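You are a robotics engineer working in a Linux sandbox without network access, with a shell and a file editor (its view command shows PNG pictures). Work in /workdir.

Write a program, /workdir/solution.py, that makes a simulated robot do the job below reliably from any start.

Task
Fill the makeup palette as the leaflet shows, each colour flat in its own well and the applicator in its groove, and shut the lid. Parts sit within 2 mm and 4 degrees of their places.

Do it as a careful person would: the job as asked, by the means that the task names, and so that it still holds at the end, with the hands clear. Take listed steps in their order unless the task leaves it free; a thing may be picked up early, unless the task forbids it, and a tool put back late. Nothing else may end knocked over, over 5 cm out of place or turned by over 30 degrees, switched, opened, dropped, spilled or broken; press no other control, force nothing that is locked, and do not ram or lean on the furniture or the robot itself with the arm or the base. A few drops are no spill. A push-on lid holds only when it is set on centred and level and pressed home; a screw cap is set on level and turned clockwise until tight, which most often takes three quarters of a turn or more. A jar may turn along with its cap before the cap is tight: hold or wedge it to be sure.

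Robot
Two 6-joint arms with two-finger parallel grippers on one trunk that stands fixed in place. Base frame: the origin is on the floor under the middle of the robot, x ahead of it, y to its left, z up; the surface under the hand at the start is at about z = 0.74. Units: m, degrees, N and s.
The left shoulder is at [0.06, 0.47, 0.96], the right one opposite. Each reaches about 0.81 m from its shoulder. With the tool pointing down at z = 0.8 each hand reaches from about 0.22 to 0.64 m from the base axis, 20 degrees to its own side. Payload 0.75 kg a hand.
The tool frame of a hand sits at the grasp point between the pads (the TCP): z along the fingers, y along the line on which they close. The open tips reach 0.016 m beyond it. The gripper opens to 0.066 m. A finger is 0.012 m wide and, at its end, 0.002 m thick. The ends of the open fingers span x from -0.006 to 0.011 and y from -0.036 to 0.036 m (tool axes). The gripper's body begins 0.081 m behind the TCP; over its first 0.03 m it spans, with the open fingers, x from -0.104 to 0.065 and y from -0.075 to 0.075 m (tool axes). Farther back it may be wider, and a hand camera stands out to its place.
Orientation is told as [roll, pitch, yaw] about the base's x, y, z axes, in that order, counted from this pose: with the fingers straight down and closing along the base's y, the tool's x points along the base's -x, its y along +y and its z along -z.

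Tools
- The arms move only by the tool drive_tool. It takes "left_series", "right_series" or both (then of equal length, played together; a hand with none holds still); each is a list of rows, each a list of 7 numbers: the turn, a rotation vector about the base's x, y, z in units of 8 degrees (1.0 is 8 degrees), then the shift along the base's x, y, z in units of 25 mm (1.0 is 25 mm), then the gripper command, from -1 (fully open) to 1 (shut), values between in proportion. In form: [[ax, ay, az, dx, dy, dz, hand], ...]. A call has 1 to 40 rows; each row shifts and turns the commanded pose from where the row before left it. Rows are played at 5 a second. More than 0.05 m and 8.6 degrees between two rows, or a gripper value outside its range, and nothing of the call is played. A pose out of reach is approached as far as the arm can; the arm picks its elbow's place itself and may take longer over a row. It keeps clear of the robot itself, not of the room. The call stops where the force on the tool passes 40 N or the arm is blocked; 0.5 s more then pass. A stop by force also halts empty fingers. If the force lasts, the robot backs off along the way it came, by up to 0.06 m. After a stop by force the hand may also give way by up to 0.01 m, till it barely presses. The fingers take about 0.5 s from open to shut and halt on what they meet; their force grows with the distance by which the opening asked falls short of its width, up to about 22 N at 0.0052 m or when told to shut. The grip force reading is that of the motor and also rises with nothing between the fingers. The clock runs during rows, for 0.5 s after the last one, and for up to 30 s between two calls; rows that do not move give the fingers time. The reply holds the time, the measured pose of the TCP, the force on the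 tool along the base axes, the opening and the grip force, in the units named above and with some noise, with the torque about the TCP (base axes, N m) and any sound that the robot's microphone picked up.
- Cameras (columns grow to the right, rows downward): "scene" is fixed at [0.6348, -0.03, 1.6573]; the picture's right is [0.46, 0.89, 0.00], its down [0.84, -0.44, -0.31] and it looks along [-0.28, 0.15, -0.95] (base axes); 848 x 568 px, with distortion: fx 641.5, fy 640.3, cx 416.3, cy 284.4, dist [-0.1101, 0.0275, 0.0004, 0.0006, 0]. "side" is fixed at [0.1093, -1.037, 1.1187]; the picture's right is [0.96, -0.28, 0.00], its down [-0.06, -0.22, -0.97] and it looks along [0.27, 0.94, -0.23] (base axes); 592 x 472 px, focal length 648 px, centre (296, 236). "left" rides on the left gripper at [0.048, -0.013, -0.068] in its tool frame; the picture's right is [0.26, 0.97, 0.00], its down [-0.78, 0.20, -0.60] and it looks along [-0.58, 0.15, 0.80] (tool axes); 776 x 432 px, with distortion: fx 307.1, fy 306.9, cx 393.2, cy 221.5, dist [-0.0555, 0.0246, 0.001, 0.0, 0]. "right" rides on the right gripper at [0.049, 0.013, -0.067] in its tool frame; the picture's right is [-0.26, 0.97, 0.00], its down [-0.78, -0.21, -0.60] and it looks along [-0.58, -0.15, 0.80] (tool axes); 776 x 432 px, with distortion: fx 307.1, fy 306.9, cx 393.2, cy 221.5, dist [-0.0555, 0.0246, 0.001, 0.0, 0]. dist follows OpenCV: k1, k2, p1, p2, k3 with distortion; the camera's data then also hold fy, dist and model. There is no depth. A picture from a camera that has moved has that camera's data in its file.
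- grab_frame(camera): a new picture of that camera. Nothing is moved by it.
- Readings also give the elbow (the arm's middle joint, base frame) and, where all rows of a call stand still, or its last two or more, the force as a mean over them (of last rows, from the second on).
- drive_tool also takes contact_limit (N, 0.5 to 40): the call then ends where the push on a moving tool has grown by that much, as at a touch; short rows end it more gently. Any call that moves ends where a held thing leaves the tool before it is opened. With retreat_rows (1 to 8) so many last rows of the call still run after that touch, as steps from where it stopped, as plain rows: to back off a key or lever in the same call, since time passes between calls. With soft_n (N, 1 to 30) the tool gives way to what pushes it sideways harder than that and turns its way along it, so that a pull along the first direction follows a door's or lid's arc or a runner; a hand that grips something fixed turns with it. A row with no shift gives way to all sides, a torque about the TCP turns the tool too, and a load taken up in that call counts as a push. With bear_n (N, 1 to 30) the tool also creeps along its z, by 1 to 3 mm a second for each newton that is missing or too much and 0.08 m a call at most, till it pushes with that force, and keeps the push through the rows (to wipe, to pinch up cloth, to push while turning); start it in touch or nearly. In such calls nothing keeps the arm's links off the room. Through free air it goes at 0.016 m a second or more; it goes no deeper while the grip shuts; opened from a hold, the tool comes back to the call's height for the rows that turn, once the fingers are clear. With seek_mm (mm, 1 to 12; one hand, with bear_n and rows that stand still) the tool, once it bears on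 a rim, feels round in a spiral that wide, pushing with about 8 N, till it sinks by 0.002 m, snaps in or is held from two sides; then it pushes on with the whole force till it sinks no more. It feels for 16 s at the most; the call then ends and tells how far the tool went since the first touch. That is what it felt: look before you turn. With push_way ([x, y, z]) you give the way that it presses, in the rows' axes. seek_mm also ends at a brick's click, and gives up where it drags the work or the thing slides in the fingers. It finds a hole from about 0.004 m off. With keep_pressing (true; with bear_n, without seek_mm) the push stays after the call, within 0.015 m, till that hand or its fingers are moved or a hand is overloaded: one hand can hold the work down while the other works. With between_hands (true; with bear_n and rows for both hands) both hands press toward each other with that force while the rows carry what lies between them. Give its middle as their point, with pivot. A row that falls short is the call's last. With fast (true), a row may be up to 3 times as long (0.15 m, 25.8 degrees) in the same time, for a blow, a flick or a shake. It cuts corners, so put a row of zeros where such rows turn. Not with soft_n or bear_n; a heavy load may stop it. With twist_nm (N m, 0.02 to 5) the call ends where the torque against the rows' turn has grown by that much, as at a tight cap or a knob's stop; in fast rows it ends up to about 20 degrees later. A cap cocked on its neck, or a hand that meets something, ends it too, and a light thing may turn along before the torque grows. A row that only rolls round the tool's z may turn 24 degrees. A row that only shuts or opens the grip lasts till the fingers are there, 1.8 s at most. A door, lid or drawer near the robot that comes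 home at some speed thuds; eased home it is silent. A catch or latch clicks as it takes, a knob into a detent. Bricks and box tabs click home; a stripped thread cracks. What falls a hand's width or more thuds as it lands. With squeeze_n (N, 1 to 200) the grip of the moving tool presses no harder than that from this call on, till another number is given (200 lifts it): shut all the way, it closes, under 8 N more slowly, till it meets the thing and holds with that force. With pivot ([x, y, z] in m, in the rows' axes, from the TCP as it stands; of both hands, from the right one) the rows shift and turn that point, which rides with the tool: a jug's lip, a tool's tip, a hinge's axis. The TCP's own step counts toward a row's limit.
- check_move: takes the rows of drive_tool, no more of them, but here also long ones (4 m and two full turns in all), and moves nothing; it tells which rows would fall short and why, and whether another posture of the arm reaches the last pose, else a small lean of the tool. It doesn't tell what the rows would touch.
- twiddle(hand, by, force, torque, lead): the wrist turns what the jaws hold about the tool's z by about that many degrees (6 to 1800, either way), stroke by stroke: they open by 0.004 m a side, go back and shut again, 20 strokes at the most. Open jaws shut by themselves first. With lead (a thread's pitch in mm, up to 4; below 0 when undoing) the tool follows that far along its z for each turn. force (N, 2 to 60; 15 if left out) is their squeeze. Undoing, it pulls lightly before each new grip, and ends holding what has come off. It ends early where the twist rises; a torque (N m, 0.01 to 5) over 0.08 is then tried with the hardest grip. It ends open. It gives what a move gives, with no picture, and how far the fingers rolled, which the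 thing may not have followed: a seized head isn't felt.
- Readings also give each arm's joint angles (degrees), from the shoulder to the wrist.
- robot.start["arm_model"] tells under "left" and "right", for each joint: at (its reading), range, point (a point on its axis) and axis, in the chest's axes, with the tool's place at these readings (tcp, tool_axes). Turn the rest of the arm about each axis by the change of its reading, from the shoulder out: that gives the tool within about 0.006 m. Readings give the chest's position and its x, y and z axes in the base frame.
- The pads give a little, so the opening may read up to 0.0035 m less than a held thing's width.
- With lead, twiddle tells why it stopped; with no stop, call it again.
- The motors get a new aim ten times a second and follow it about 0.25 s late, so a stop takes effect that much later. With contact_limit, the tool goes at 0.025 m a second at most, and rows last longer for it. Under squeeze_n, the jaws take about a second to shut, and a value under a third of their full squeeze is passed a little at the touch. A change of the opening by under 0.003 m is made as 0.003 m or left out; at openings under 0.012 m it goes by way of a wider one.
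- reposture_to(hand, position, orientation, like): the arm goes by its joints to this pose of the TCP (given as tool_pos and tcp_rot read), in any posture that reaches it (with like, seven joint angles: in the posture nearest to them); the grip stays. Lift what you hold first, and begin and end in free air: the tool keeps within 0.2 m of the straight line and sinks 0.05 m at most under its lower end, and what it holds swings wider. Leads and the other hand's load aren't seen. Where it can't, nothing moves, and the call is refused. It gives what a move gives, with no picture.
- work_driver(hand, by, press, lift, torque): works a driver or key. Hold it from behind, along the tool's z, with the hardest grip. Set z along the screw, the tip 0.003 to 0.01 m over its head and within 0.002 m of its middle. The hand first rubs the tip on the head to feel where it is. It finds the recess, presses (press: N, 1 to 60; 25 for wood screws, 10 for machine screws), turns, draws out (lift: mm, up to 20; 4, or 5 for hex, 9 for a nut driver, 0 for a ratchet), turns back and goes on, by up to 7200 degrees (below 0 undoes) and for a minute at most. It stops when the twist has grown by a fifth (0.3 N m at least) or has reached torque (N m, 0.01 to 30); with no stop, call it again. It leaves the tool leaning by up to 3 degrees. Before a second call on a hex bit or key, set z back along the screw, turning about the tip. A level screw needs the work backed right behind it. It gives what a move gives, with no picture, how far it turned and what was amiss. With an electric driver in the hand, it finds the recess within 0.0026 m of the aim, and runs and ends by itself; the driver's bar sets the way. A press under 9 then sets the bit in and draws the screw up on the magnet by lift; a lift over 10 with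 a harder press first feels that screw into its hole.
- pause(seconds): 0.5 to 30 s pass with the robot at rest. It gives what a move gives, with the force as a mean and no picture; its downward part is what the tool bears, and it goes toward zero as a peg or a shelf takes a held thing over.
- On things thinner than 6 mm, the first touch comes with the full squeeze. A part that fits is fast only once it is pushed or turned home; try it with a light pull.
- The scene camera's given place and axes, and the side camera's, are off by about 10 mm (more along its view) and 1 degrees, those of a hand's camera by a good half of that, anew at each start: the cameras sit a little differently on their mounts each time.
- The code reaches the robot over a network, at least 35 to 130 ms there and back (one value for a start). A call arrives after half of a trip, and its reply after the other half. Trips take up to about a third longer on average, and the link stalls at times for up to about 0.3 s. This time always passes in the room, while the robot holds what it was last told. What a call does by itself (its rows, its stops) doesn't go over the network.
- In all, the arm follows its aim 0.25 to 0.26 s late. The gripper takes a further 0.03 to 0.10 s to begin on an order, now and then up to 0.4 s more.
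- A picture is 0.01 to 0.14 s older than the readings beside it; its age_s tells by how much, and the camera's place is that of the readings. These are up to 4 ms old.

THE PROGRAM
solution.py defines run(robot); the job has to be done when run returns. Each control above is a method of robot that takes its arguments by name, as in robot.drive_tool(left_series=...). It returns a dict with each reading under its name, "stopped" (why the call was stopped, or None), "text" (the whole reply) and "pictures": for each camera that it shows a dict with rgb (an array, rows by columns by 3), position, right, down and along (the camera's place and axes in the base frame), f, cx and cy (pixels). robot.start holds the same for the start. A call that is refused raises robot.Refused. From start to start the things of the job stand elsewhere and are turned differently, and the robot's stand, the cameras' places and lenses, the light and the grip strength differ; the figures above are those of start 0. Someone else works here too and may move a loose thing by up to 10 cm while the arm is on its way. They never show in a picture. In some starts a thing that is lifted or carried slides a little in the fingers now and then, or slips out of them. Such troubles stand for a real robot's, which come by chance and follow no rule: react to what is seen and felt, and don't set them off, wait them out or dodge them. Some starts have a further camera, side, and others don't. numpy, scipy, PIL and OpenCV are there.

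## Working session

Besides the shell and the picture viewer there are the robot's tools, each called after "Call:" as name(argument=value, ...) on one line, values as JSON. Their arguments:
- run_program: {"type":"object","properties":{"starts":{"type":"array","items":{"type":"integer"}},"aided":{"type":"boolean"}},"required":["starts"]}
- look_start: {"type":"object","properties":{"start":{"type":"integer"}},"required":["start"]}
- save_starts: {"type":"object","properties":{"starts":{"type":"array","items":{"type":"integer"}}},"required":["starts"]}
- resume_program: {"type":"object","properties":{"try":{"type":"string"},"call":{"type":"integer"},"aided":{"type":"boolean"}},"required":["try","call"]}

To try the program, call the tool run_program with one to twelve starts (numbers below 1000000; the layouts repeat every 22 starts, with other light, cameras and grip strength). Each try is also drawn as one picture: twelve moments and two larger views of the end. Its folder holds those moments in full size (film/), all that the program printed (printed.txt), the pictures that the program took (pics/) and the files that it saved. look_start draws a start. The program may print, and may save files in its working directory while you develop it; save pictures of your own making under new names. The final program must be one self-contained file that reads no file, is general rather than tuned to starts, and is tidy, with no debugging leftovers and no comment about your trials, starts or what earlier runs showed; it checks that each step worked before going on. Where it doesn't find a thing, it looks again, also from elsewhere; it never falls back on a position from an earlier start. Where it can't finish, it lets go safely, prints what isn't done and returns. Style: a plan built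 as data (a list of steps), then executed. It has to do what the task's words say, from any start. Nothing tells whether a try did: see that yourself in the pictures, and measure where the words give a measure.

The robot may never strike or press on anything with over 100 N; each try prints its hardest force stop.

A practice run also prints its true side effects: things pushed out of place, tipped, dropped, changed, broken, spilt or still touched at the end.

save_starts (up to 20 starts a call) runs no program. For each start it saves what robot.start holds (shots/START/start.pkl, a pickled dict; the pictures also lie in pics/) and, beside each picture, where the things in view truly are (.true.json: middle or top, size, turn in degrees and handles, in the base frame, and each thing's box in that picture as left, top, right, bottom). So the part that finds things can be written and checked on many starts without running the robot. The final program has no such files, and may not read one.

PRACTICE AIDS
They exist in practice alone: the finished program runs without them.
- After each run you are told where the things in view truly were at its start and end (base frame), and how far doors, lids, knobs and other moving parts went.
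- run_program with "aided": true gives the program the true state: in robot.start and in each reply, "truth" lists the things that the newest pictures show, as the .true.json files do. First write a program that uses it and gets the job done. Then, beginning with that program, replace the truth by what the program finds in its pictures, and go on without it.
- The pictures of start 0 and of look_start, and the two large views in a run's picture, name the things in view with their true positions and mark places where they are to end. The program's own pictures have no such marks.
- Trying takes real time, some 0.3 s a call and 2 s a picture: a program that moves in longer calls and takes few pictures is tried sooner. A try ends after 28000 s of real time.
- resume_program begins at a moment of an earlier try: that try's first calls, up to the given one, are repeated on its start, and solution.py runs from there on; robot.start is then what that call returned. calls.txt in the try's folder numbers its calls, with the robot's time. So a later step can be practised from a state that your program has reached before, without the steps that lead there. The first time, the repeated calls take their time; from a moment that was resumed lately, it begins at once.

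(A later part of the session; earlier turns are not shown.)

```bash
cd /workdir/runs/004_start0; ls . pics film | head -80; cat printed.txt | cut -c1-260; head -20 calls.txt | cut -c1-200
```

```text
.:
calls.txt
film
film.png
log.pkl
pics
printed.txt
solution.py

film:
00_0s.png
01_6s.png
02_12s.png
03_17s.png
04_23s.png
05_28s.png
06_39s.png
07_44s.png
08_51s.png
09_56s.png
10_56s.png
11_56s.png

pics:
000_left.json
000_left.png
000_right.json
000_right.png
000_scene.json
000_scene.png
000_side.json
000_side.png
003_left.json
003_left.png
006_left.json
006_left.png
009_left.json
009_left.png
011_left.json
011_left.png
014_left.json
014_left.png
016_left.json
016_left.png
018_left.json
018_left.png
020_left.json
020_left.png
021_side.json
021_side.png
024_left.json
024_left.png
070_right.json
070_right.png
072_right.json
072_right.png
073_side.json
073_side.png
077_right.json
077_right.png
078_side.json
078_side.png
079_scene.json
079_scene.png
park right t 2.2 cmd [ 0.3 -0.3  1. ] err [-1.   2.2  8.4] [ 0.1 -0.1 -0.1] F [5.4, 6.4, 2.4] w 0.0659 0.2 None [] [35.7, -11.3, 0.0, 112.4, 0.1, 78.8, 35.7]
time_s: 2.2
left_tool_pos: [0.3692, 0.2608, 1.0635]
left_tcp_rot: [0.8, 1.0, -0.1]
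left_ft_force: [-2.8, 1.8, -2.8]
left_moment: [-0.13, -0.06, -0.03]
left_width: 0.0659
left_grip_force: 0.0
left_joint angles: [34.1, 3.5, 0.0, 85.0, -0.1, 92.8, 33.9]
left_elbow: [0.125, 0.4259, 1.2558]
right_tool_pos: [0.299, -0.2978, 1.0084]
right_tcp_rot: [0.1, -0.1, -0.1]
right_ft_force: [5.4, 6.4, 2.4]
right_moment: [-0.09, 0.04, -0.08]
right_width: 0.0659
right_grip_force: 0.2
right_joint angles: [35.7, -11.3, 0.0, 112.4, 0.1, 78.8, 35.7]
right_elbow: [0.0599, -0.47, 1.266]
right joints allow a turn about the tool's z of: [140.0, -210.0]
chest position: [-0.0001, -0.0001, 0.96]
chest axes: [[1.0, 0.0, 0.0], [0.0, 1.0, 0.0], [0.0, 0.0, 1.0]]
dict_keys(['stopped', 'text', 'time_s', 'left_tool_pos', 'left_tcp_rot', 'left_ft_force', 'left_moment', 'left_width', 'left_grip_force', 'left_joint angles', 'left_elbow', 'right_tool_pos', 'right_tcp_rot', 'right_ft_force', 'right_moment', 'right_width', 'ri
board left t 4.3 cmd [0.46  0.215 0.86 ] err [-7.2  3.  -1.1] [ 0.3  0.6 -0.1] F [-9.4, 5.6, 1.3] w 0.0659 0.0 None [] [32.6, 29.6, 0.0, 86.6, 0.1, 64.5, 32.4]
taken
dict_keys(['stopped', 'text', 'taken', 'truth', 'pictures'])
board left t 5.6 cmd [0.44  0.215 0.8  ] err [-0.9  3.   4.8] [-0.4 -0.6 -0.1] F [2.2, 0.2, 3.4] w 0.0659 0.1 None [] [33.6, 32.3, 0.0, 94.0, 0.1, 53.1, 33.4]
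up left t 7.0 cmd [0.44  0.215 0.9  ] err [ -6.3   6.1 -11.9] [ 0.7  1.1 -0.1] F [-0.2, 0.7, -5.5] w 0.0659 0.0 None [] [33.6, 24.6, 0.0, 89.1, 0.1, 67.7, 33.5]
leaf left t 8.7 cmd [0.52 0.12 0.92] err [-5.3  5.  -5.5] [ 0.5  0.7 -0.4] F [-10.4, 10.3, -0.5] w 0.0659 0.0 None [] [42.9, 34.3, 0.0, 70.6, -19.3, 58.4, 50.1]
leaf left t 10.2 cmd [0.52 0.2  0.99] err [ -3.3   0.5 -12.9] [ 0.5  0.8 -0.2] F [12.2, -8.7, 1.1] w 0.0659 0.0 None [] [35.8, 22.1, 0.0, 78.7, -16.3, 60.5, 41.2]
leaf left t 11.9 cmd [0.52 0.07 0.97] err [-4.1  1.2 -5.1] [ 0.6  0.3 -0.7] F [-13.1, 14.1, -3.4] w 0.0659 0.1 None [] [47.0, 42.5, 0.0, 46.4, -18.6, 74.7, 48.4]
pal left t 13.5 cmd [0.42 0.   0.92] err [10.1 12.9 -5.5] [ 1.5 -3.  -0.4] F [-3.0, 3.9, -0.3] w 0.0659 0.0 None [] [52.1, 62.5, 0.0, 14.3, -3.4, 102.5, 51.0]
pal left t 14.9 cmd [0.44 0.   0.83] err [10.  10.6  2.9] [ 0.3 -3.9  0. ] F [-1.6, 0.8, 2.2] w 0.0659 0.0 None [] [50.7, 63.4, 0.0, 28.3, -3.2, 86.1, 50.8]
pal left t 15.9 cmd [0.44 0.   0.79] err [ 9.5 11.1  3.9] [ 0.2 -3.9 -0.4] F [1.2, -3.0, 3.4] w 0.0659 0.1 None [] [50.7, 64.6, 0.0, 33.4, -3.2, 79.7, 50.8]
pal left t 17.0 cmd [0.44 0.   0.79] err [ 9.1 11.9 -0.2] [ 0.3 -3.9 -0.4] F [5.9, -7.1, 2.9] w 0.03 0.0 None [] [50.7, 64.7, 0.0, 34.0, -3.2, 79.1, 50.8]
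step left t 17.8 cmd [0.441 0.    0.79 ] err [ 8.  12.3 -0.4] [ 0.3 -3.9 -0.4] F [-5.6, 4.4, 2.3] w 0.03 0.1 None [] [50.7, 64.6, 0.0, 34.1, -3.2, 79.1, 50.8]
step left t 18.6 cmd [0.442 0.    0.79 ] err [ 6.8 13.7 -0.6] [ 0.6 -3.6 -0.3] F [-15.5, 19.6, 2.5] w 0.03 0.0 None [] [50.6, 64.7, 0.0, 34.0, -3.2, 79.5, 50.8]
step left t 19.3 cmd [0.443 0.    0.79 ] err [ 6.  13.7 -0.7] [ 0.6 -3.6 -0.3] F [-15.4, 17.9, 1.2] w 0.03 0.0 None [] [50.6, 64.8, 0.0, 33.9, -3.2, 79.5, 50.8]
step left t 20.1 cmd [0.444 0.    0.79 ] err [ 6.4 12.9  0.3] [ 0.6 -3.6 -0.2] F [-15.9, 19.0, 1.9] w 0.03 0.0 None [] [50.6, 65.3, 0.0, 32.7, -3.2, 80.2, 50.8]
step left t 20.8 cmd [0.445 0.    0.79 ] err [ 5.6 12.8  0. ] [ 0.6 -3.7 -0.2] F [-15.1, 18.8, 0.6] w 0.03 0.0 None [] [50.5, 65.4, 0.0, 32.5, -3.2, 80.3, 50.8]
step left t 21.7 cmd [0.446 0.    0.79 ] err [ 6.4 13.3 -0.4] [ 0.7 -3.6  0. ] F [-15.4, 18.0, 1.9] w 0.03 0.0 None [] [50.4, 66.0, 0.0, 31.5, -3.2, 80.8, 50.8]
step left t 22.6 cmd [0.445 0.    0.79 ] err [ 6.  14.  -7.7] [ 0.8 -3.2  0. ] F [9.4, -12.3, -1.9] w 0.03 0.2 None [] [50.4, 66.4, 0.0, 32.0, -3.0, 80.2, 50.8]
step left t 23.4 cmd [0.444 0.    0.79 ] err [ 6.7 13.9 -7.7] [ 0.7 -3.2  0. ] F [4.4, -5.8, -1.7] w 0.03 0.1 None [] [50.4, 66.4, 0.0, 32.1, -2.9, 80.2, 50.8]
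step left t 24.1 cmd [0.443 0.    0.79 ] err [ 7.5 14.3 -8.6] [ 0.8 -3.1  0. ] F [12.6, -16.5, -1.5] w 0.03 0.0 None [] [50.4, 66.4, 0.0, 32.1, -2.9, 80.1, 50.8]
step left t 24.9 cmd [0.442 0.    0.79 ] err [  6.8  16.4 -14.1] [ 1.2 -2.7 -0.1] F [16.7, -21.1, -4.6] w 0.03 0.0 None [] [50.4, 66.5, 0.0, 33.0, -2.9, 79.7, 50.8]
step left t 25.6 cmd [0.441 0.    0.79 ] err [  7.6  16.7 -14.6] [ 1.3 -2.7 -0.1] F [16.6, -19.5, -4.3] w 0.03 0.1 None [] [50.4, 66.4, 0.0, 33.3, -2.9, 79.6, 50.8]
step left t 26.4 cmd [0.44 0.   0.79] err [  7.8  17.3 -14.6] [ 1.3 -2.7 -0.1] F [16.3, -18.6, -4.8] w 0.03 0.0 None [] [50.4, 65.8, 0.0, 34.4, -2.9, 79.0, 50.8]
step left t 27.1 cmd [0.44  0.001 0.79 ] err [  7.4  16.7 -14.2] [ 1.2 -2.7 -0.1] F [17.3, -20.3, -4.9] w 0.03 0.1 None [] [50.4, 65.5, 0.0, 35.0, -2.9, 78.7, 50.8]
step left t 27.9 cmd [0.44  0.002 0.79 ] err [  7.   16.1 -14.8] [ 1.2 -2.7 -0.2] F [17.1, -20.7, -3.9] w 0.03 0.1 None [] [50.4, 65.3, 0.0, 35.5, -2.9, 78.4, 50.8]
step left t 28.6 cmd [0.44  0.003 0.79 ] err [  6.1  16.3 -14.7] [ 1.3 -2.7 -0.2] F [17.3, -20.2, -4.8] w 0.03 0.1 None [] [50.4, 64.9, 0.0, 36.4, -2.9, 78.0, 50.8]
step left t 29.4 cmd [0.44  0.004 0.79 ] err [  5.8  15.7 -14.4] [ 1.2 -2.7 -0.2] F [16.9, -20.4, -4.6] w 0.03 0.1 None [] [50.4, 64.5, 0.0, 37.0, -2.9, 77.7, 50.8]
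step left t 30.1 cmd [0.44  0.005 0.79 ] err [  5.8  14.7 -14.4] [ 1.2 -2.7 -0.2] F [16.4, -19.3, -4.6] w 0.03 0.1 None [] [50.4, 64.5, 0.0, 37.1, -2.9, 77.7, 50.8]
step left t 30.9 cmd [0.44  0.006 0.79 ] err [  5.3  14.2 -14.2] [ 1.2 -2.7 -0.2] F [16.6, -20.3, -5.2] w 0.03 0.1 None [] [50.4, 64.1, 0.0, 37.8, -2.9, 77.3, 50.8]
step left t 31.6 cmd [0.44  0.005 0.79 ] err [  5.3  15.2 -14.1] [ 1.2 -2.7 -0.2] F [17.2, -19.5, -4.7] w 0.03 0.0 None [] [50.4, 64.1, 0.0, 37.8, -2.9, 77.3, 50.8]
step left t 32.4 cmd [0.44  0.004 0.79 ] err [  5.   16.7 -13.9] [ 1.3 -2.6 -0.2] F [-0.8, 0.0, -3.2] w 0.03 0.1 None [] [50.4, 64.0, 0.0, 37.9, -2.9, 77.4, 50.8]
step left t 33.1 cmd [0.44  0.003 0.79 ] err [  6.   16.7 -10.1] [ 1.1 -2.8 -0.2] F [-8.4, 10.0, -1.0] w 0.03 0.0 None [] [50.4, 63.9, 0.0, 37.4, -2.9, 77.8, 50.8]
step left t 33.9 cmd [0.44  0.002 0.79 ] err [ 6.4 17.1 -8.5] [ 1.  -2.9 -0.1] F [-6.9, 7.8, -1.4] w 0.03 0.1 None [] [50.4, 63.9, 0.0, 37.1, -2.9, 78.0, 50.8]
step left t 34.9 cmd [0.44  0.001 0.79 ] err [ 8.8 15.4 -2.1] [ 0.5 -3.3 -0.1] F [-9.1, 11.1, 2.2] w 0.03 0.2 None [] [50.4, 63.9, 0.0, 35.9, -2.9, 78.4, 50.8]
step left t 35.7 cmd [0.44 0.   0.79] err [ 9.4 15.8 -1.2] [ 0.5 -3.4 -0.1] F [-14.3, 19.1, 1.6] w 0.03 0.1 None [] [50.4, 64.2, 0.0, 35.1, -2.9, 78.9, 50.8]
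step left t 36.4 cmd [0.44  0.    0.791] err [ 9.3 15.8 -1.8] [ 0.5 -3.3 -0.1] F [-14.8, 17.6, 1.6] w 0.03 0.0 None [] [50.4, 64.2, 0.0, 35.0, -2.9, 79.1, 50.8]
step left t 37.2 cmd [0.44  0.    0.792] err [ 9.3 15.7 -2.8] [ 0.5 -3.3 -0.1] F [-2.3, 3.3, 0.6] w 0.03 0.0 None [] [50.4, 64.3, 0.0, 34.9, -2.9, 79.1, 50.8]
step left t 38.0 cmd [0.44  0.    0.793] err [ 9.2 15.8 -3.8] [ 0.5 -3.3 -0.1] F [-6.7, 7.2, 1.0] w 0.03 0.1 None [] [50.4, 64.3, 0.0, 34.9, -2.9, 79.2, 50.8]
step left t 38.7 cmd [0.44  0.    0.794] err [ 9.1 15.9 -4.7] [ 0.6 -3.3 -0.1] F [-2.6, 3.4, -0.4] w 0.03 0.0 None [] [50.4, 64.3, 0.0, 34.9, -2.9, 79.2, 50.8]
step left t 39.5 cmd [0.44  0.    0.795] err [ 8.9 16.1 -5.7] [ 0.6 -3.2 -0.1] F [-0.5, 2.1, -0.4] w 0.03 0.0 None [] [50.4, 64.3, 0.0, 34.9, -2.9, 79.3, 50.8]
step left t 40.2 cmd [0.44  0.    0.796] err [ 8.5 16.3 -4.4] [ 0.8 -3.1  0. ] F [-12.5, 14.6, 0.3] w 0.03 0.1 None [] [50.4, 64.2, 0.0, 34.6, -2.9, 79.8, 50.8]
step left t 41.0 cmd [0.44  0.    0.795] err [ 8.6 16.1 -3.1] [ 0.7 -3.1  0. ] F [-12.1, 15.3, 0.9] w 0.03 0.0 None [] [50.4, 64.2, 0.0, 34.6, -2.9, 79.8, 50.8]
step left t 41.7 cmd [0.44  0.    0.794] err [ 9.1 15.4 -2.3] [ 0.6 -3.3  0. ] F [-1.3, 0.8, 1.7] w 0.03 0.0 None [] [50.4, 64.3, 0.0, 34.5, -2.9, 79.7, 50.8]
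step left t 42.5 cmd [0.44  0.    0.793] err [ 9.8 14.6 -1.3] [ 0.3 -3.4  0. ] F [4.7, -5.1, 0.9] w 0.03 0.1 None [] [50.4, 64.3, 0.0, 34.4, -2.9, 79.4, 50.8]
step left t 43.3 cmd [0.44  0.    0.792] err [ 9.5 15.1 -0.4] [ 0.4 -3.4  0. ] F [-14.7, 17.1, 1.1] w 0.03 0.1 None [] [50.4, 64.2, 0.0, 34.6, -2.9, 79.5, 50.8]
step left t 44.0 cmd [0.44  0.    0.791] err [ 9.5 15.   0.6] [ 0.4 -3.4  0. ] F [-8.6, 10.8, 2.3] w 0.03 0.1 None [] [50.4, 64.3, 0.0, 34.5, -2.9, 79.5, 50.8]
step left t 44.8 cmd [0.44 0.   0.79] err [10.2 14.1  1.5] [ 0.2 -3.5  0. ] F [-1.3, 0.8, 2.2] w 0.03 0.1 None [] [50.4, 64.3, 0.0, 34.4, -2.9, 79.2, 50.8]
up left t 46.3 cmd [0.4  0.   0.92] err [  9.2  15.2 -17.7] [ 1.8 -2.2 -0.3] F [0.0, 1.0, -5.6] w 0.0659 0.1 None [] [53.5, 52.3, 0.0, 36.7, -2.9, 91.1, 53.2]
up left t 48.7 cmd [0.35 0.25 0.98] err [11.1  9.6  2.2] [ 0.2 -3.2  0.1] F [7.6, -6.7, -0.1] w 0.0659 0.1 None [] [36.0, 1.7, 0.0, 103.0, -2.1, 72.8, 36.6]
b right t 51.0 cmd [ 0.47 -0.2   0.86] err [-6.6 -1.7  2.9] [0.3 0.  0.1] F [-9.2, -5.0, -0.1] w 0.0659 0.1 None [] [33.5, 32.0, 0.0, 81.7, 0.3, 66.2, 33.2]
b right t 52.0 cmd [ 0.47 -0.2   0.81] err [-2.5 -0.3  6.9] [ 0.7 -0.6  0.1] F [0.0, 1.1, 3.4] w 0.0659 0.1 None [] [33.4, 36.3, 0.0, 83.6, 0.4, 59.2, 33.0]
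b right t 53.1 cmd [ 0.47 -0.2   0.86] err [ -6.9  -2.9 -10.1] [-0.4  1.2  0.2] F [-0.7, 0.9, -4.5] w 0.0659 0.0 None [] [33.4, 33.7, 0.0, 81.3, 0.4, 66.2, 33.0]
b right t 56.1 cmd [ 0.45 -0.22  0.82] err [-4.9 -1.  -2.7] [-0.2  2.8 -0.3] F [8.7, 6.2, -2.6] w 0.0659 0.1 None [] [32.3, 33.2, 0.0, 89.3, 1.5, 59.9, -58.2]
1 2.2 s drive_tool
2 4.3 s drive_tool
3 4.4 s grab_frame
4 5.6 s drive_tool
5 5.6 s grab_frame
6 7.0 s drive_tool
7 8.7 s drive_tool
8 8.8 s grab_frame
9 10.2 s drive_tool
10 10.3 s grab_frame
11 11.9 s drive_tool
12 11.9 s grab_frame
13 13.5 s drive_tool
14 13.5 s grab_frame
15 14.9 s drive_tool
16 14.9 s grab_frame
17 15.9 s drive_tool
18 15.9 s grab_frame
19 16.0 s grab_frame
20 17.0 s drive_tool
```

View /workdir/runs/004_start0/film.png

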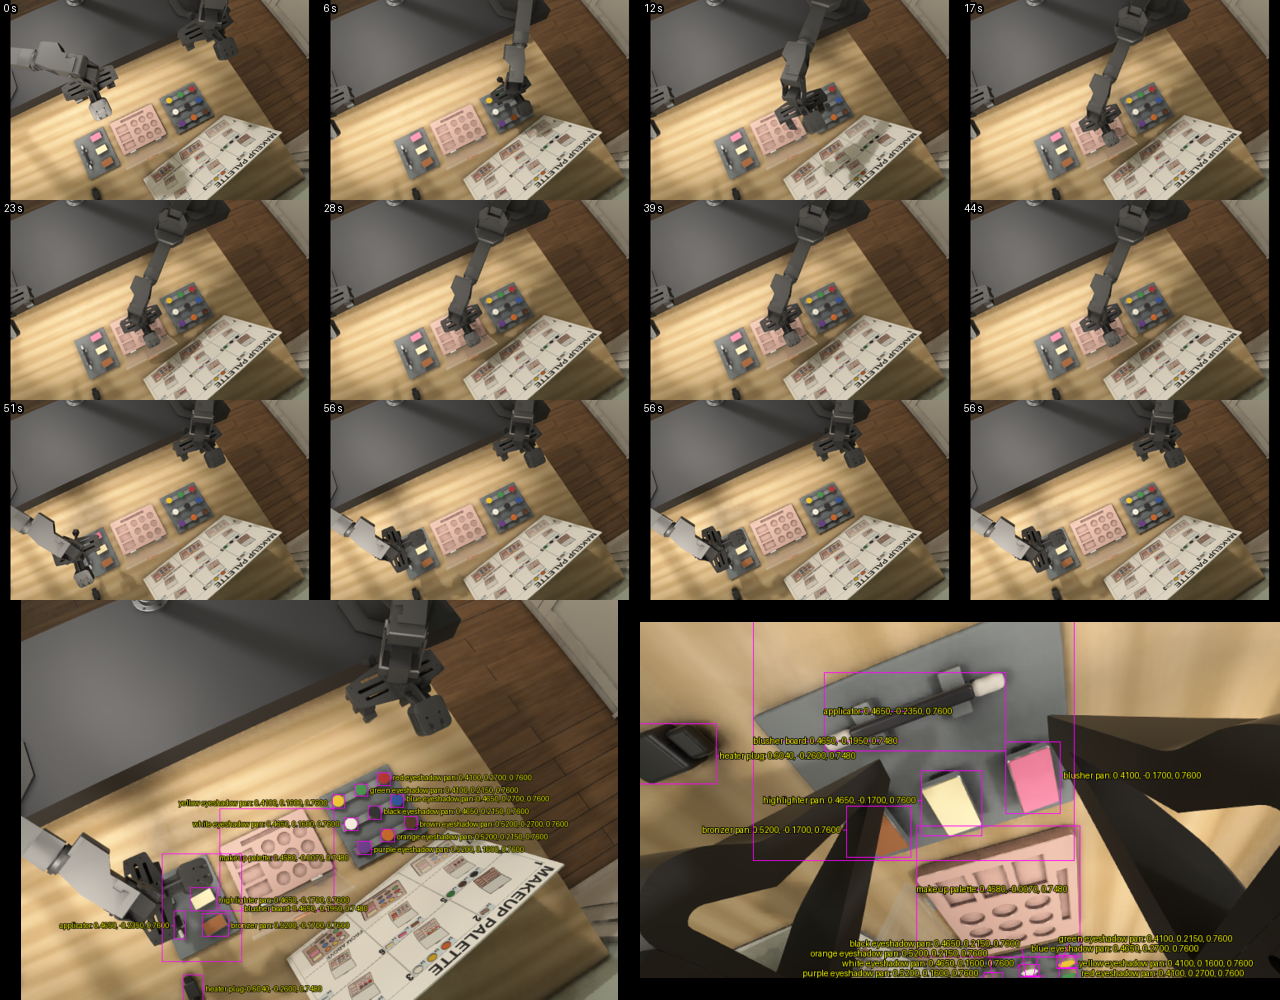

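```bash
cd /workdir; cat > mont.py <<'EOF'
import sys,cv2,numpy as np
def mont(files,out,cols=2,scale=1.0):
    ims=[cv2.imread(f) if isinstance(f,str) else f for f in files]
    h=max(i.shape[0] for i in ims); w=max(i.shape[1] for i in ims)
    t=[]
    for f,i in zip(files,ims):
        c=np.zeros((h,w,3),np.uint8); c[:i.shape[0],:i.shape[1]]=i
        if isinstance(f,str): cv2.putText(c,f.split('/')[-1],(5,15),0,0.5,(0,255,255),1)
        t.append(c)
    while len(t)%cols: t.append(np.zeros((h,w,3),np.uint8))
    m=np.vstack([np.hstack(t[i:i+cols]) for i in range(0,len(t),cols)])
    if scale!=1: m=cv2.resize(m,None,fx=scale,fy=scale,interpolation=cv2.INTER_CUBIC if scale>1 else cv2.INTER_AREA)
    cv2.imwrite(out,m)
if __name__=='__main__':
    mont(sys.argv[3:],'tmp/m.png',int(sys.argv[1]),float(sys.argv[2]))
EOF
P=runs/004_start0/pics; python3 mont.py 2 1 $P/003_left.png $P/006_left.png $P/016_left.png $P/018_left.png $P/020_left.png $P/024_left.png $P/070_right.png $P/072_right.png; cp tmp/m.png tmp/m1.png;  python3 mont.py 2 1 $P/009_left.png $P/011_left.png $P/014_left.png $P/021_side.png $P/073_side.png $P/078_side.png
```

```text
(no output)
```

View /workdir/tmp/m1.png

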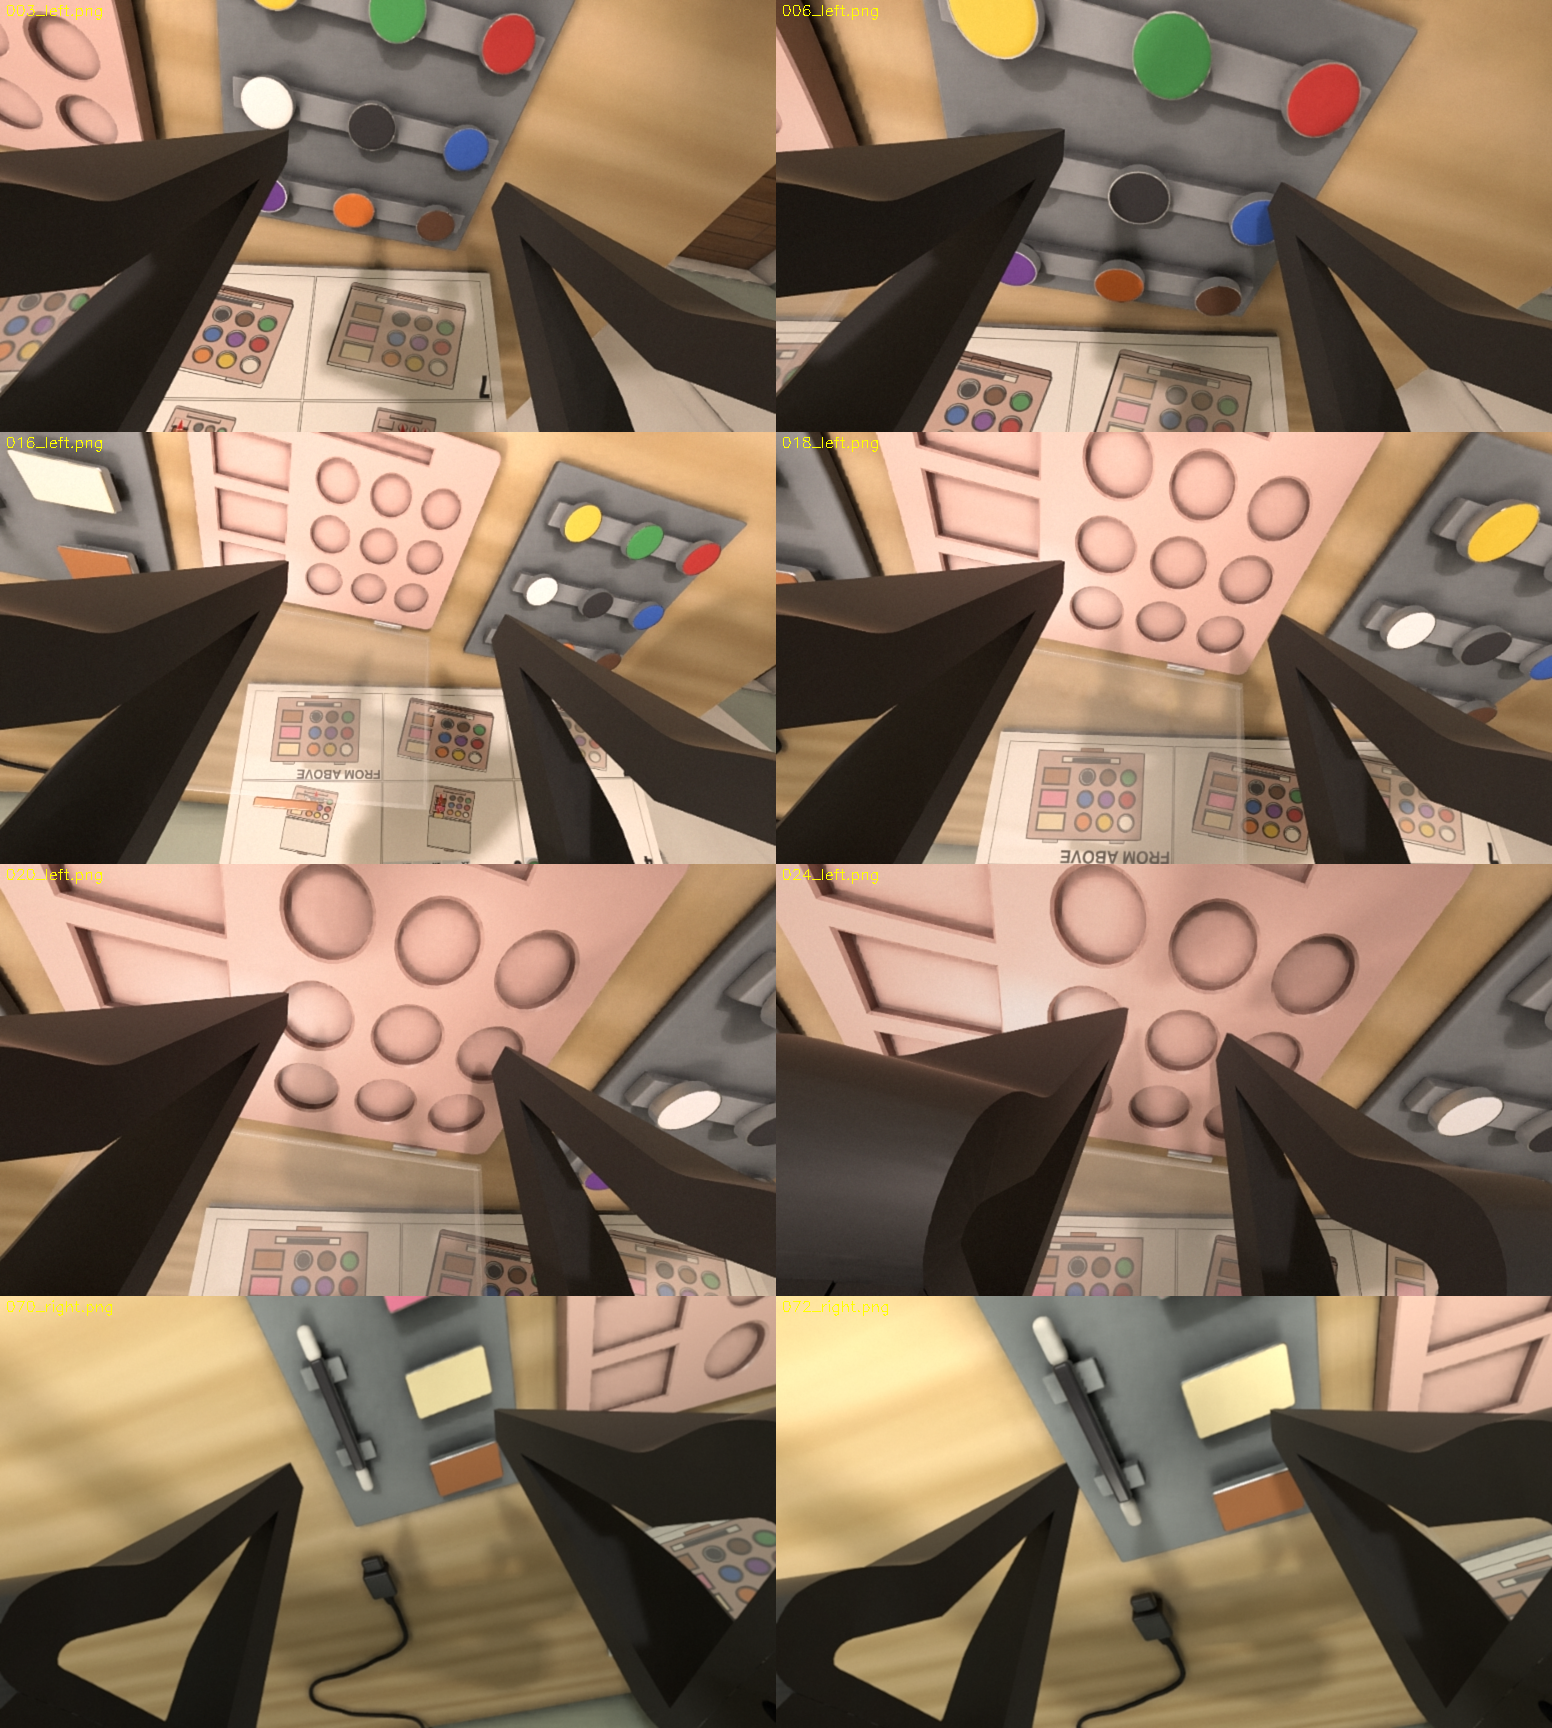

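View /workdir/tmp/m.png

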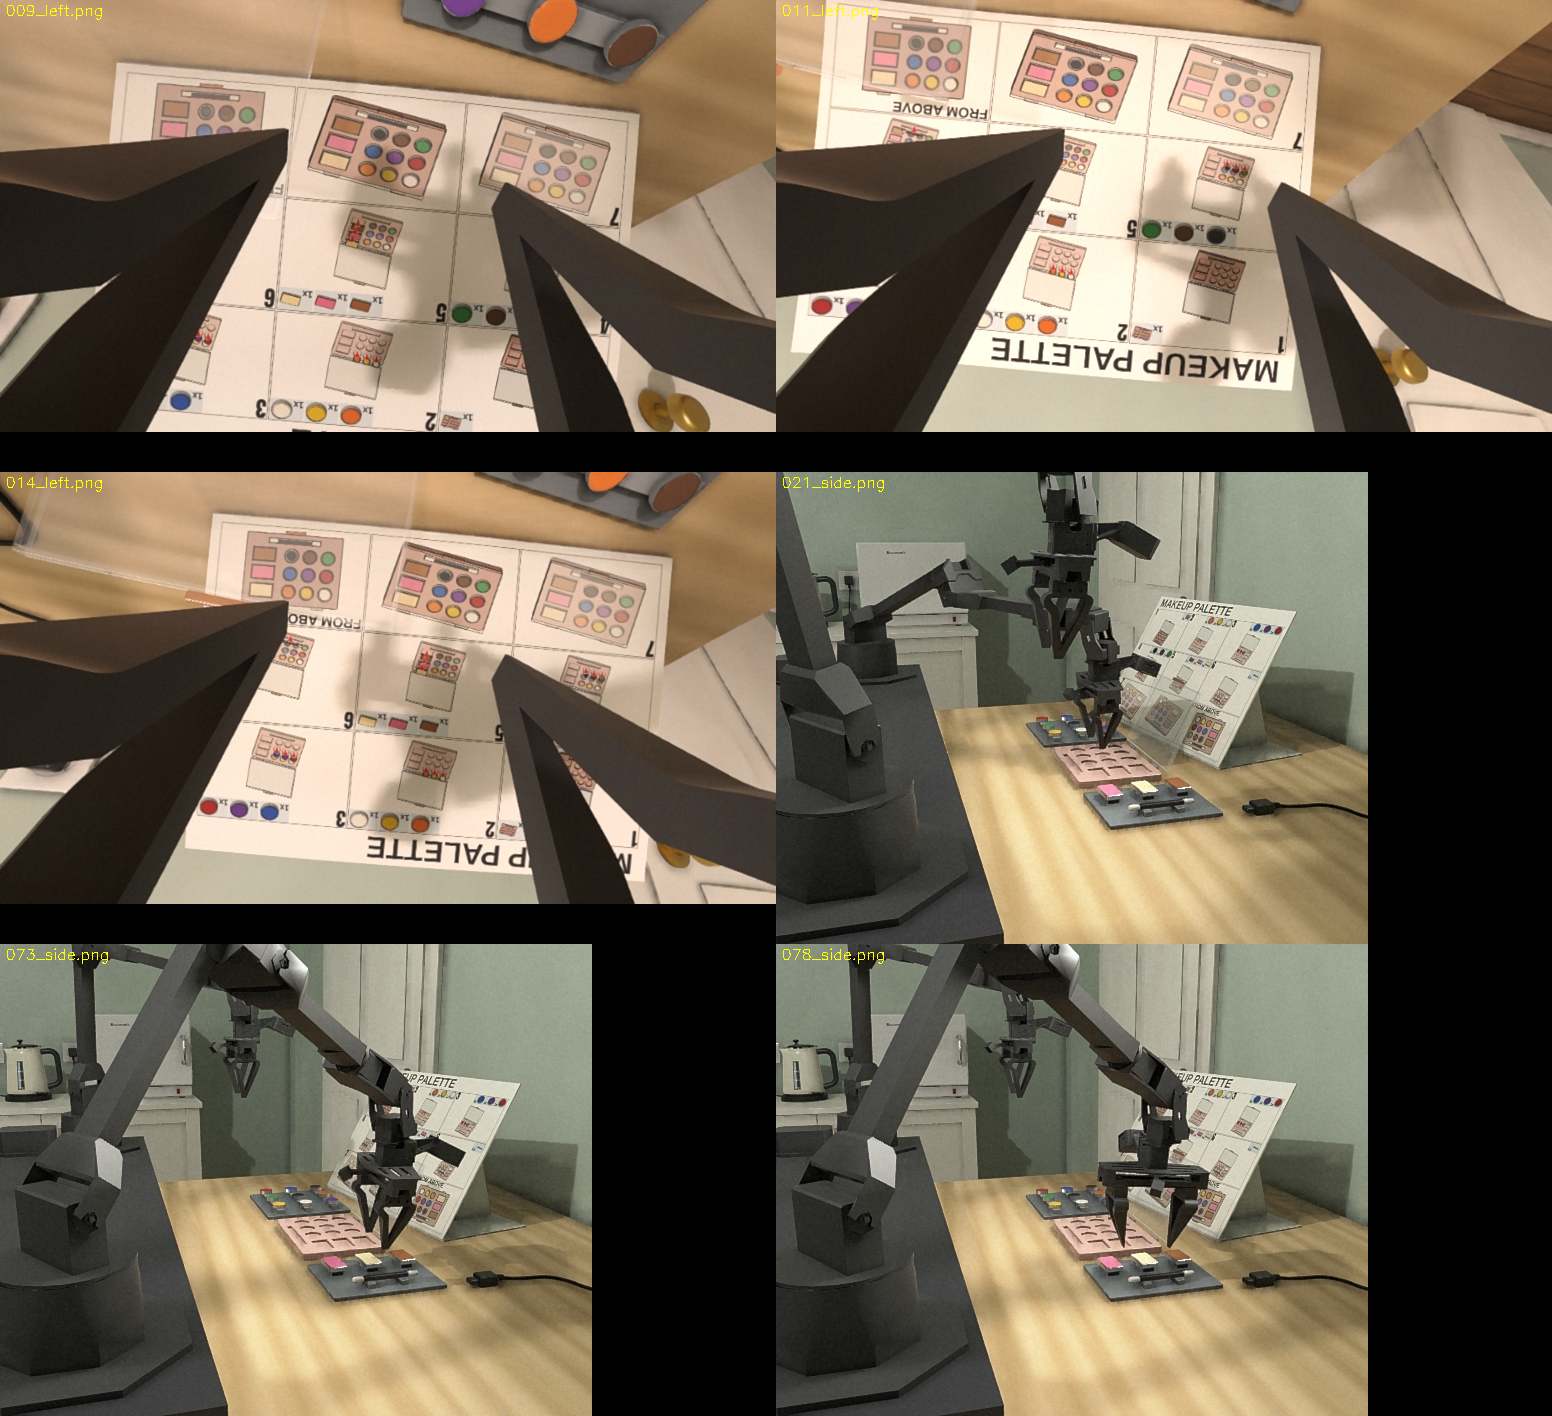

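```bash
cd /workdir; P=runs/004_start0/pics; python3 -c "
import cv2,numpy as np
P='$P'
def cr(f,x0,y0,x1,y1,s): return cv2.resize(cv2.imread(f'{P}/{f}.png')[y0:y1,x0:x1],None,fx=s,fy=s,interpolation=cv2.INTER_CUBIC)
from mont import mont
mont([cr('020_left',260,0,600,280,3),cr('020_left',0,0,340,280,3),cr('006_left',330,0,670,280,3),cr('072_right',220,0,560,280,3)],'tmp/m.png',2,0.9)
mont([cr('078_side',260,240,470,380,5),cv2.rotate(cr('009_left',280,70,650,240,2.8),cv2.ROTATE_180)],'tmp/m1.png',1,1)
"
```

```text
(no output)
```

View /workdir/tmp/m.png

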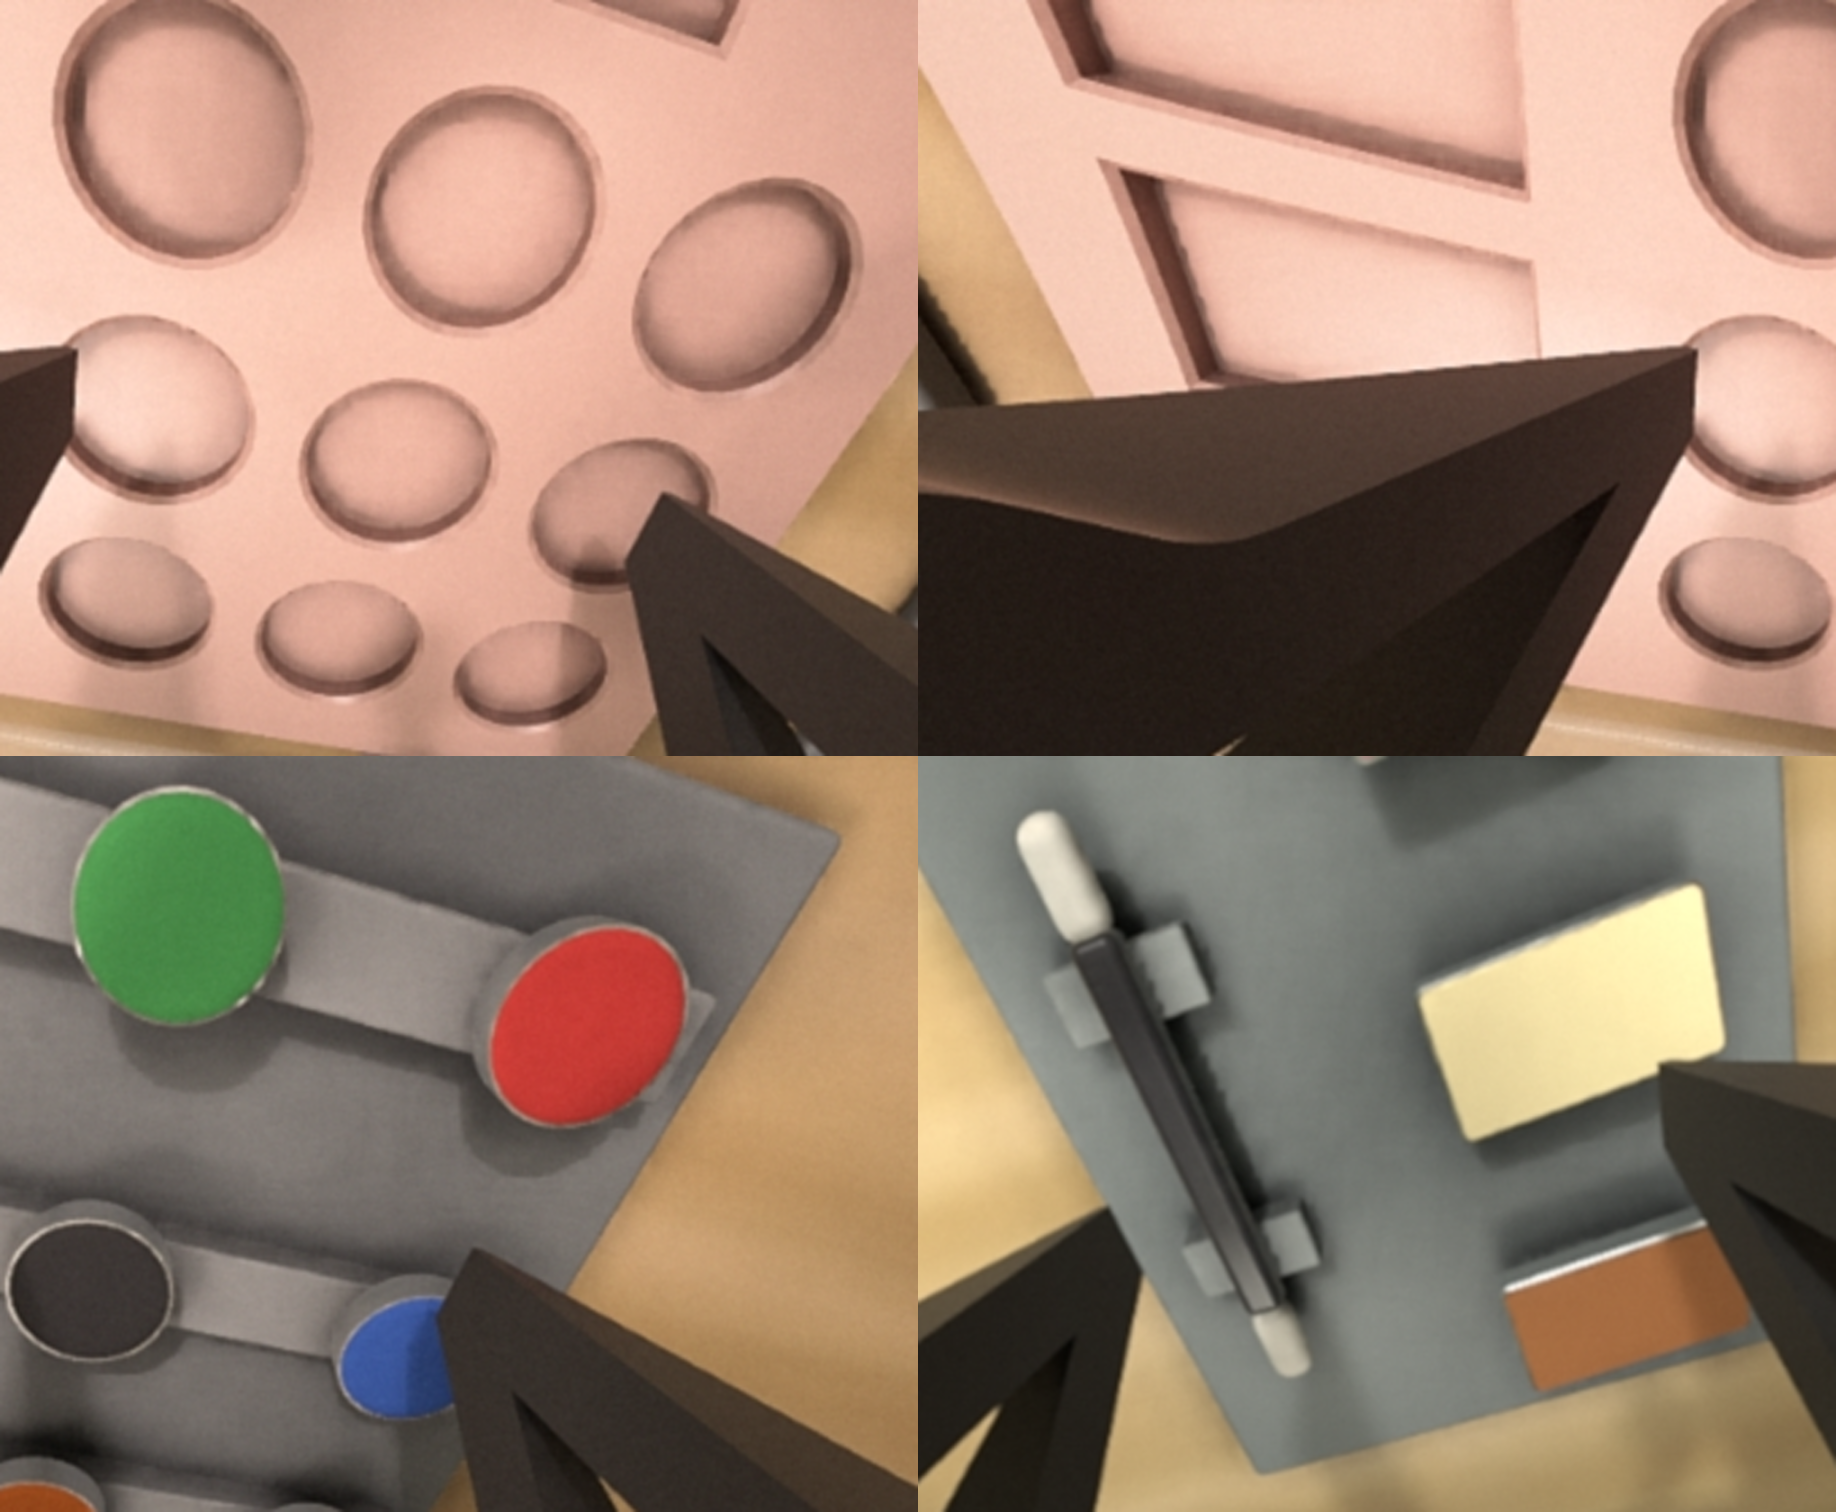

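View /workdir/tmp/m1.png

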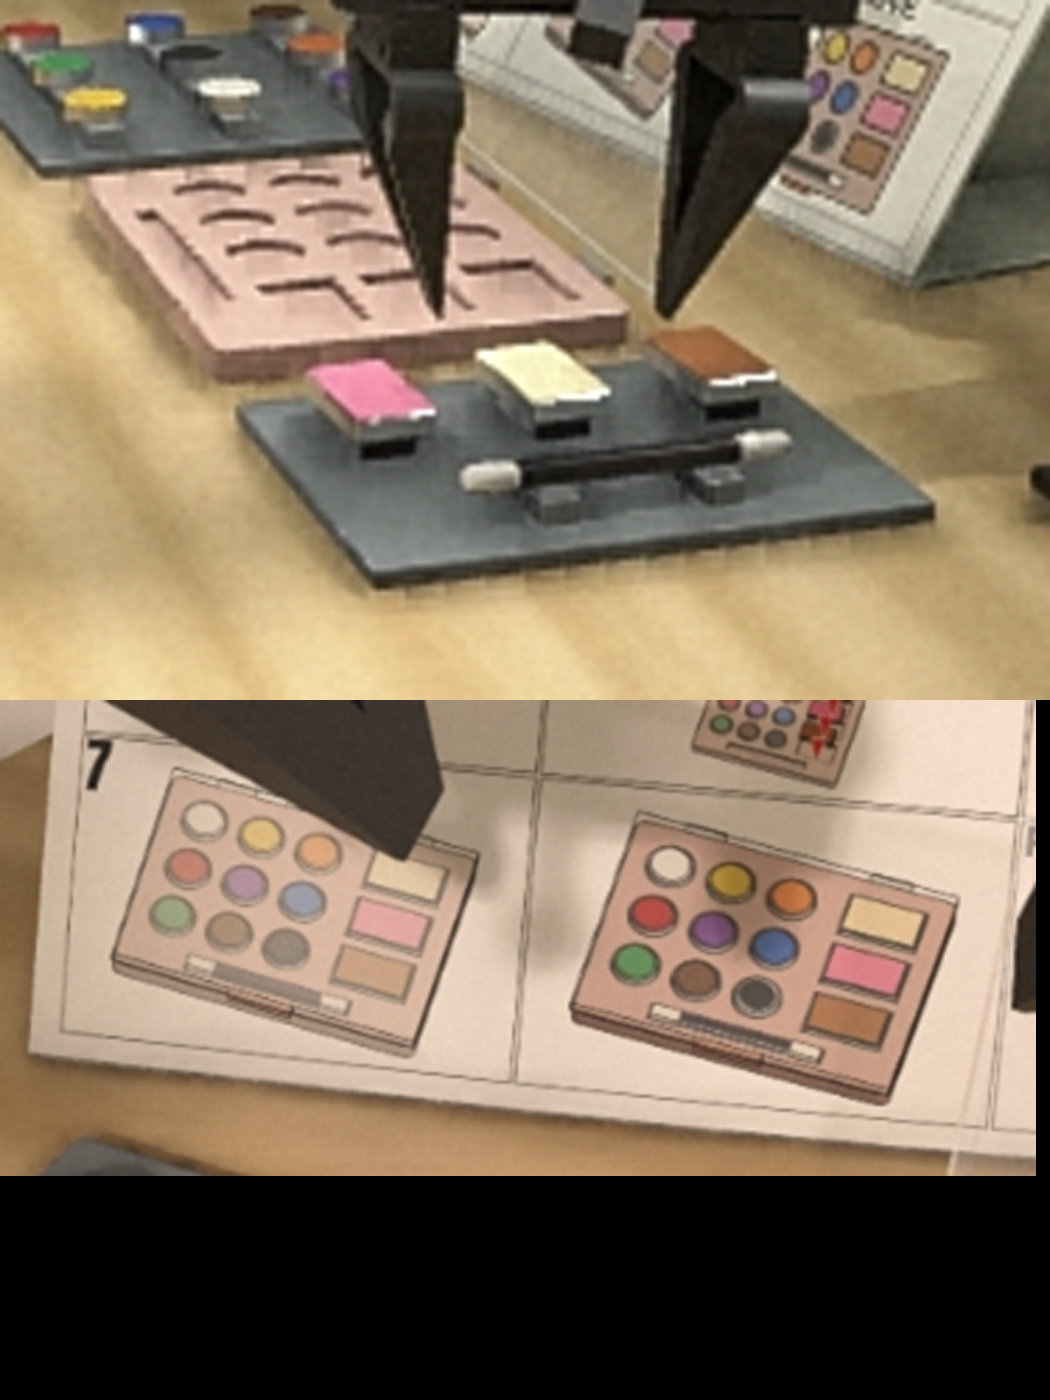

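```bash
cd /workdir; cat > geo.py <<'EOF'
import numpy as np, cv2, json, pickle
from scipy.spatial.transform import Rotation as Rot
from scipy.optimize import least_squares
from scipy import ndimage as ndi
def load(path):
    c=json.load(open(path+'.json')); c['rgb']=cv2.imread(path+'.png')[:,:,::-1].copy(); return c
class Cam:
    def __init__(s,c):
        s.rgb=c['rgb']; s.f=np.array([c['f'],c.get('fy',c['f'])]); s.c=np.array([c['cx'],c['cy']],float)
        s.d=np.array(c.get('dist',[0]*5),float)
        M=np.array([c['right'],c['down'],c['along']],float).T
        u,_,v=np.linalg.svd(M); s.R=u@v; s.p=np.array(c['position'],float)
    def proj(s,P,R=None,p=None):
        R=s.R if R is None else R; p=s.p if p is None else p
        q=(np.asarray(P)-p)@R
        x=q[...,0]/q[...,2]; y=q[...,1]/q[...,2]; r=x*x+y*y
        k1,k2,p1,p2,k3=s.d; g=1+r*(k1+r*(k2+r*k3))
        return np.stack([x*g+2*p1*x*y+p2*(r+2*x*x),y*g+p1*(r+2*y*y)+2*p2*x*y],-1)*s.f+s.c
    def ray(s,uv):
        K=np.array([[s.f[0],0,s.c[0]],[0,s.f[1],s.c[1]],[0,0,1]])
        n=cv2.undistortPointsIter(np.asarray(uv,float).reshape(-1,1,2),K,s.d,None,None,(3,30,1e-9)).reshape(-1,2)
        return np.c_[n,np.ones(len(n))]@s.R.T
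    def onz(s,uv,z):
        r=s.ray(uv); return s.p+r*((z-s.p[2])/r[:,2])[:,None]
    def ortho(s,c,yaw,z,w,h,res):
        u=np.arange(-w/2,w/2,res); v=np.arange(h/2,-h/2,-res); U,V=np.meshgrid(u,v); a=np.radians(yaw)
        P=np.stack([c[0]+U*np.cos(a)-V*np.sin(a),c[1]+U*np.sin(a)+V*np.cos(a),U*0+z],-1)
        m=s.proj(P).astype(np.float32)
        return cv2.remap(s.rgb,m[...,0],m[...,1],cv2.INTER_CUBIC)
    def refine(s,P,uv):
        R,p=s.R.copy(),s.p.copy()
        f=lambda x:(s.proj(P,Rot.from_rotvec(x[:3]).as_matrix()@R,p+x[3:])-uv).ravel()
        r=least_squares(f,np.zeros(6),x_scale=0.01)
        s.R=Rot.from_rotvec(r.x[:3]).as_matrix()@R; s.p=p+r.x[3:]
        return np.degrees(r.x[:3]).round(2),(r.x[3:]*1000).round(1),np.abs(r.fun).max().round(2)
EOF
python3 -c "
from geo import *
from mont import mont
c=Cam(load('runs/004_start0/pics/016_left'))
# pans + rect pan
P=np.array([[.41,.16,.764],[.41,.215,.764],[.41,.27,.764],[.465,.16,.764],[.465,.215,.764],[.465,.27,.764],[.41,-.17,.764]])
uv=np.array([[583,91.5],[644.5,110],[701.5,126.5],[541,159],[596.5,173],[648.5,185],[62,49]])
print(c.proj(P).round(1))
print(c.refine(P,uv))
o=[]
for z in (.750,.754):
    im=c.ortho([.458,-.007],-91,z,.22,.17,.00025)[:,:,::-1].copy()
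    for x in range(-100,101,10): cv2.line(im,(int(440+x*4),0),(int(440+x*4),680),(255,0,0) if x%50 else (0,0,255),1)
    for x in range(-80,81,10): cv2.line(im,(0,int(340+x*4)),(880,int(340+x*4)),(255,0,0) if x%50 else (0,0,255),1)
    o.append(im)
mont(o,'tmp/m.png',2)
"
```

```text
[[599.5 100.5]
 [661.6 119.9]
 [719.6 137.2]
 [555.8 166.3]
 [611.4 180.8]
 [662.5 193.9]
 [ 53.5 -64.3]]
(array([ 3.8 , -6.17, -6.93]), array([-49. ,   3. , -11.5]), np.float64(12.66))
```

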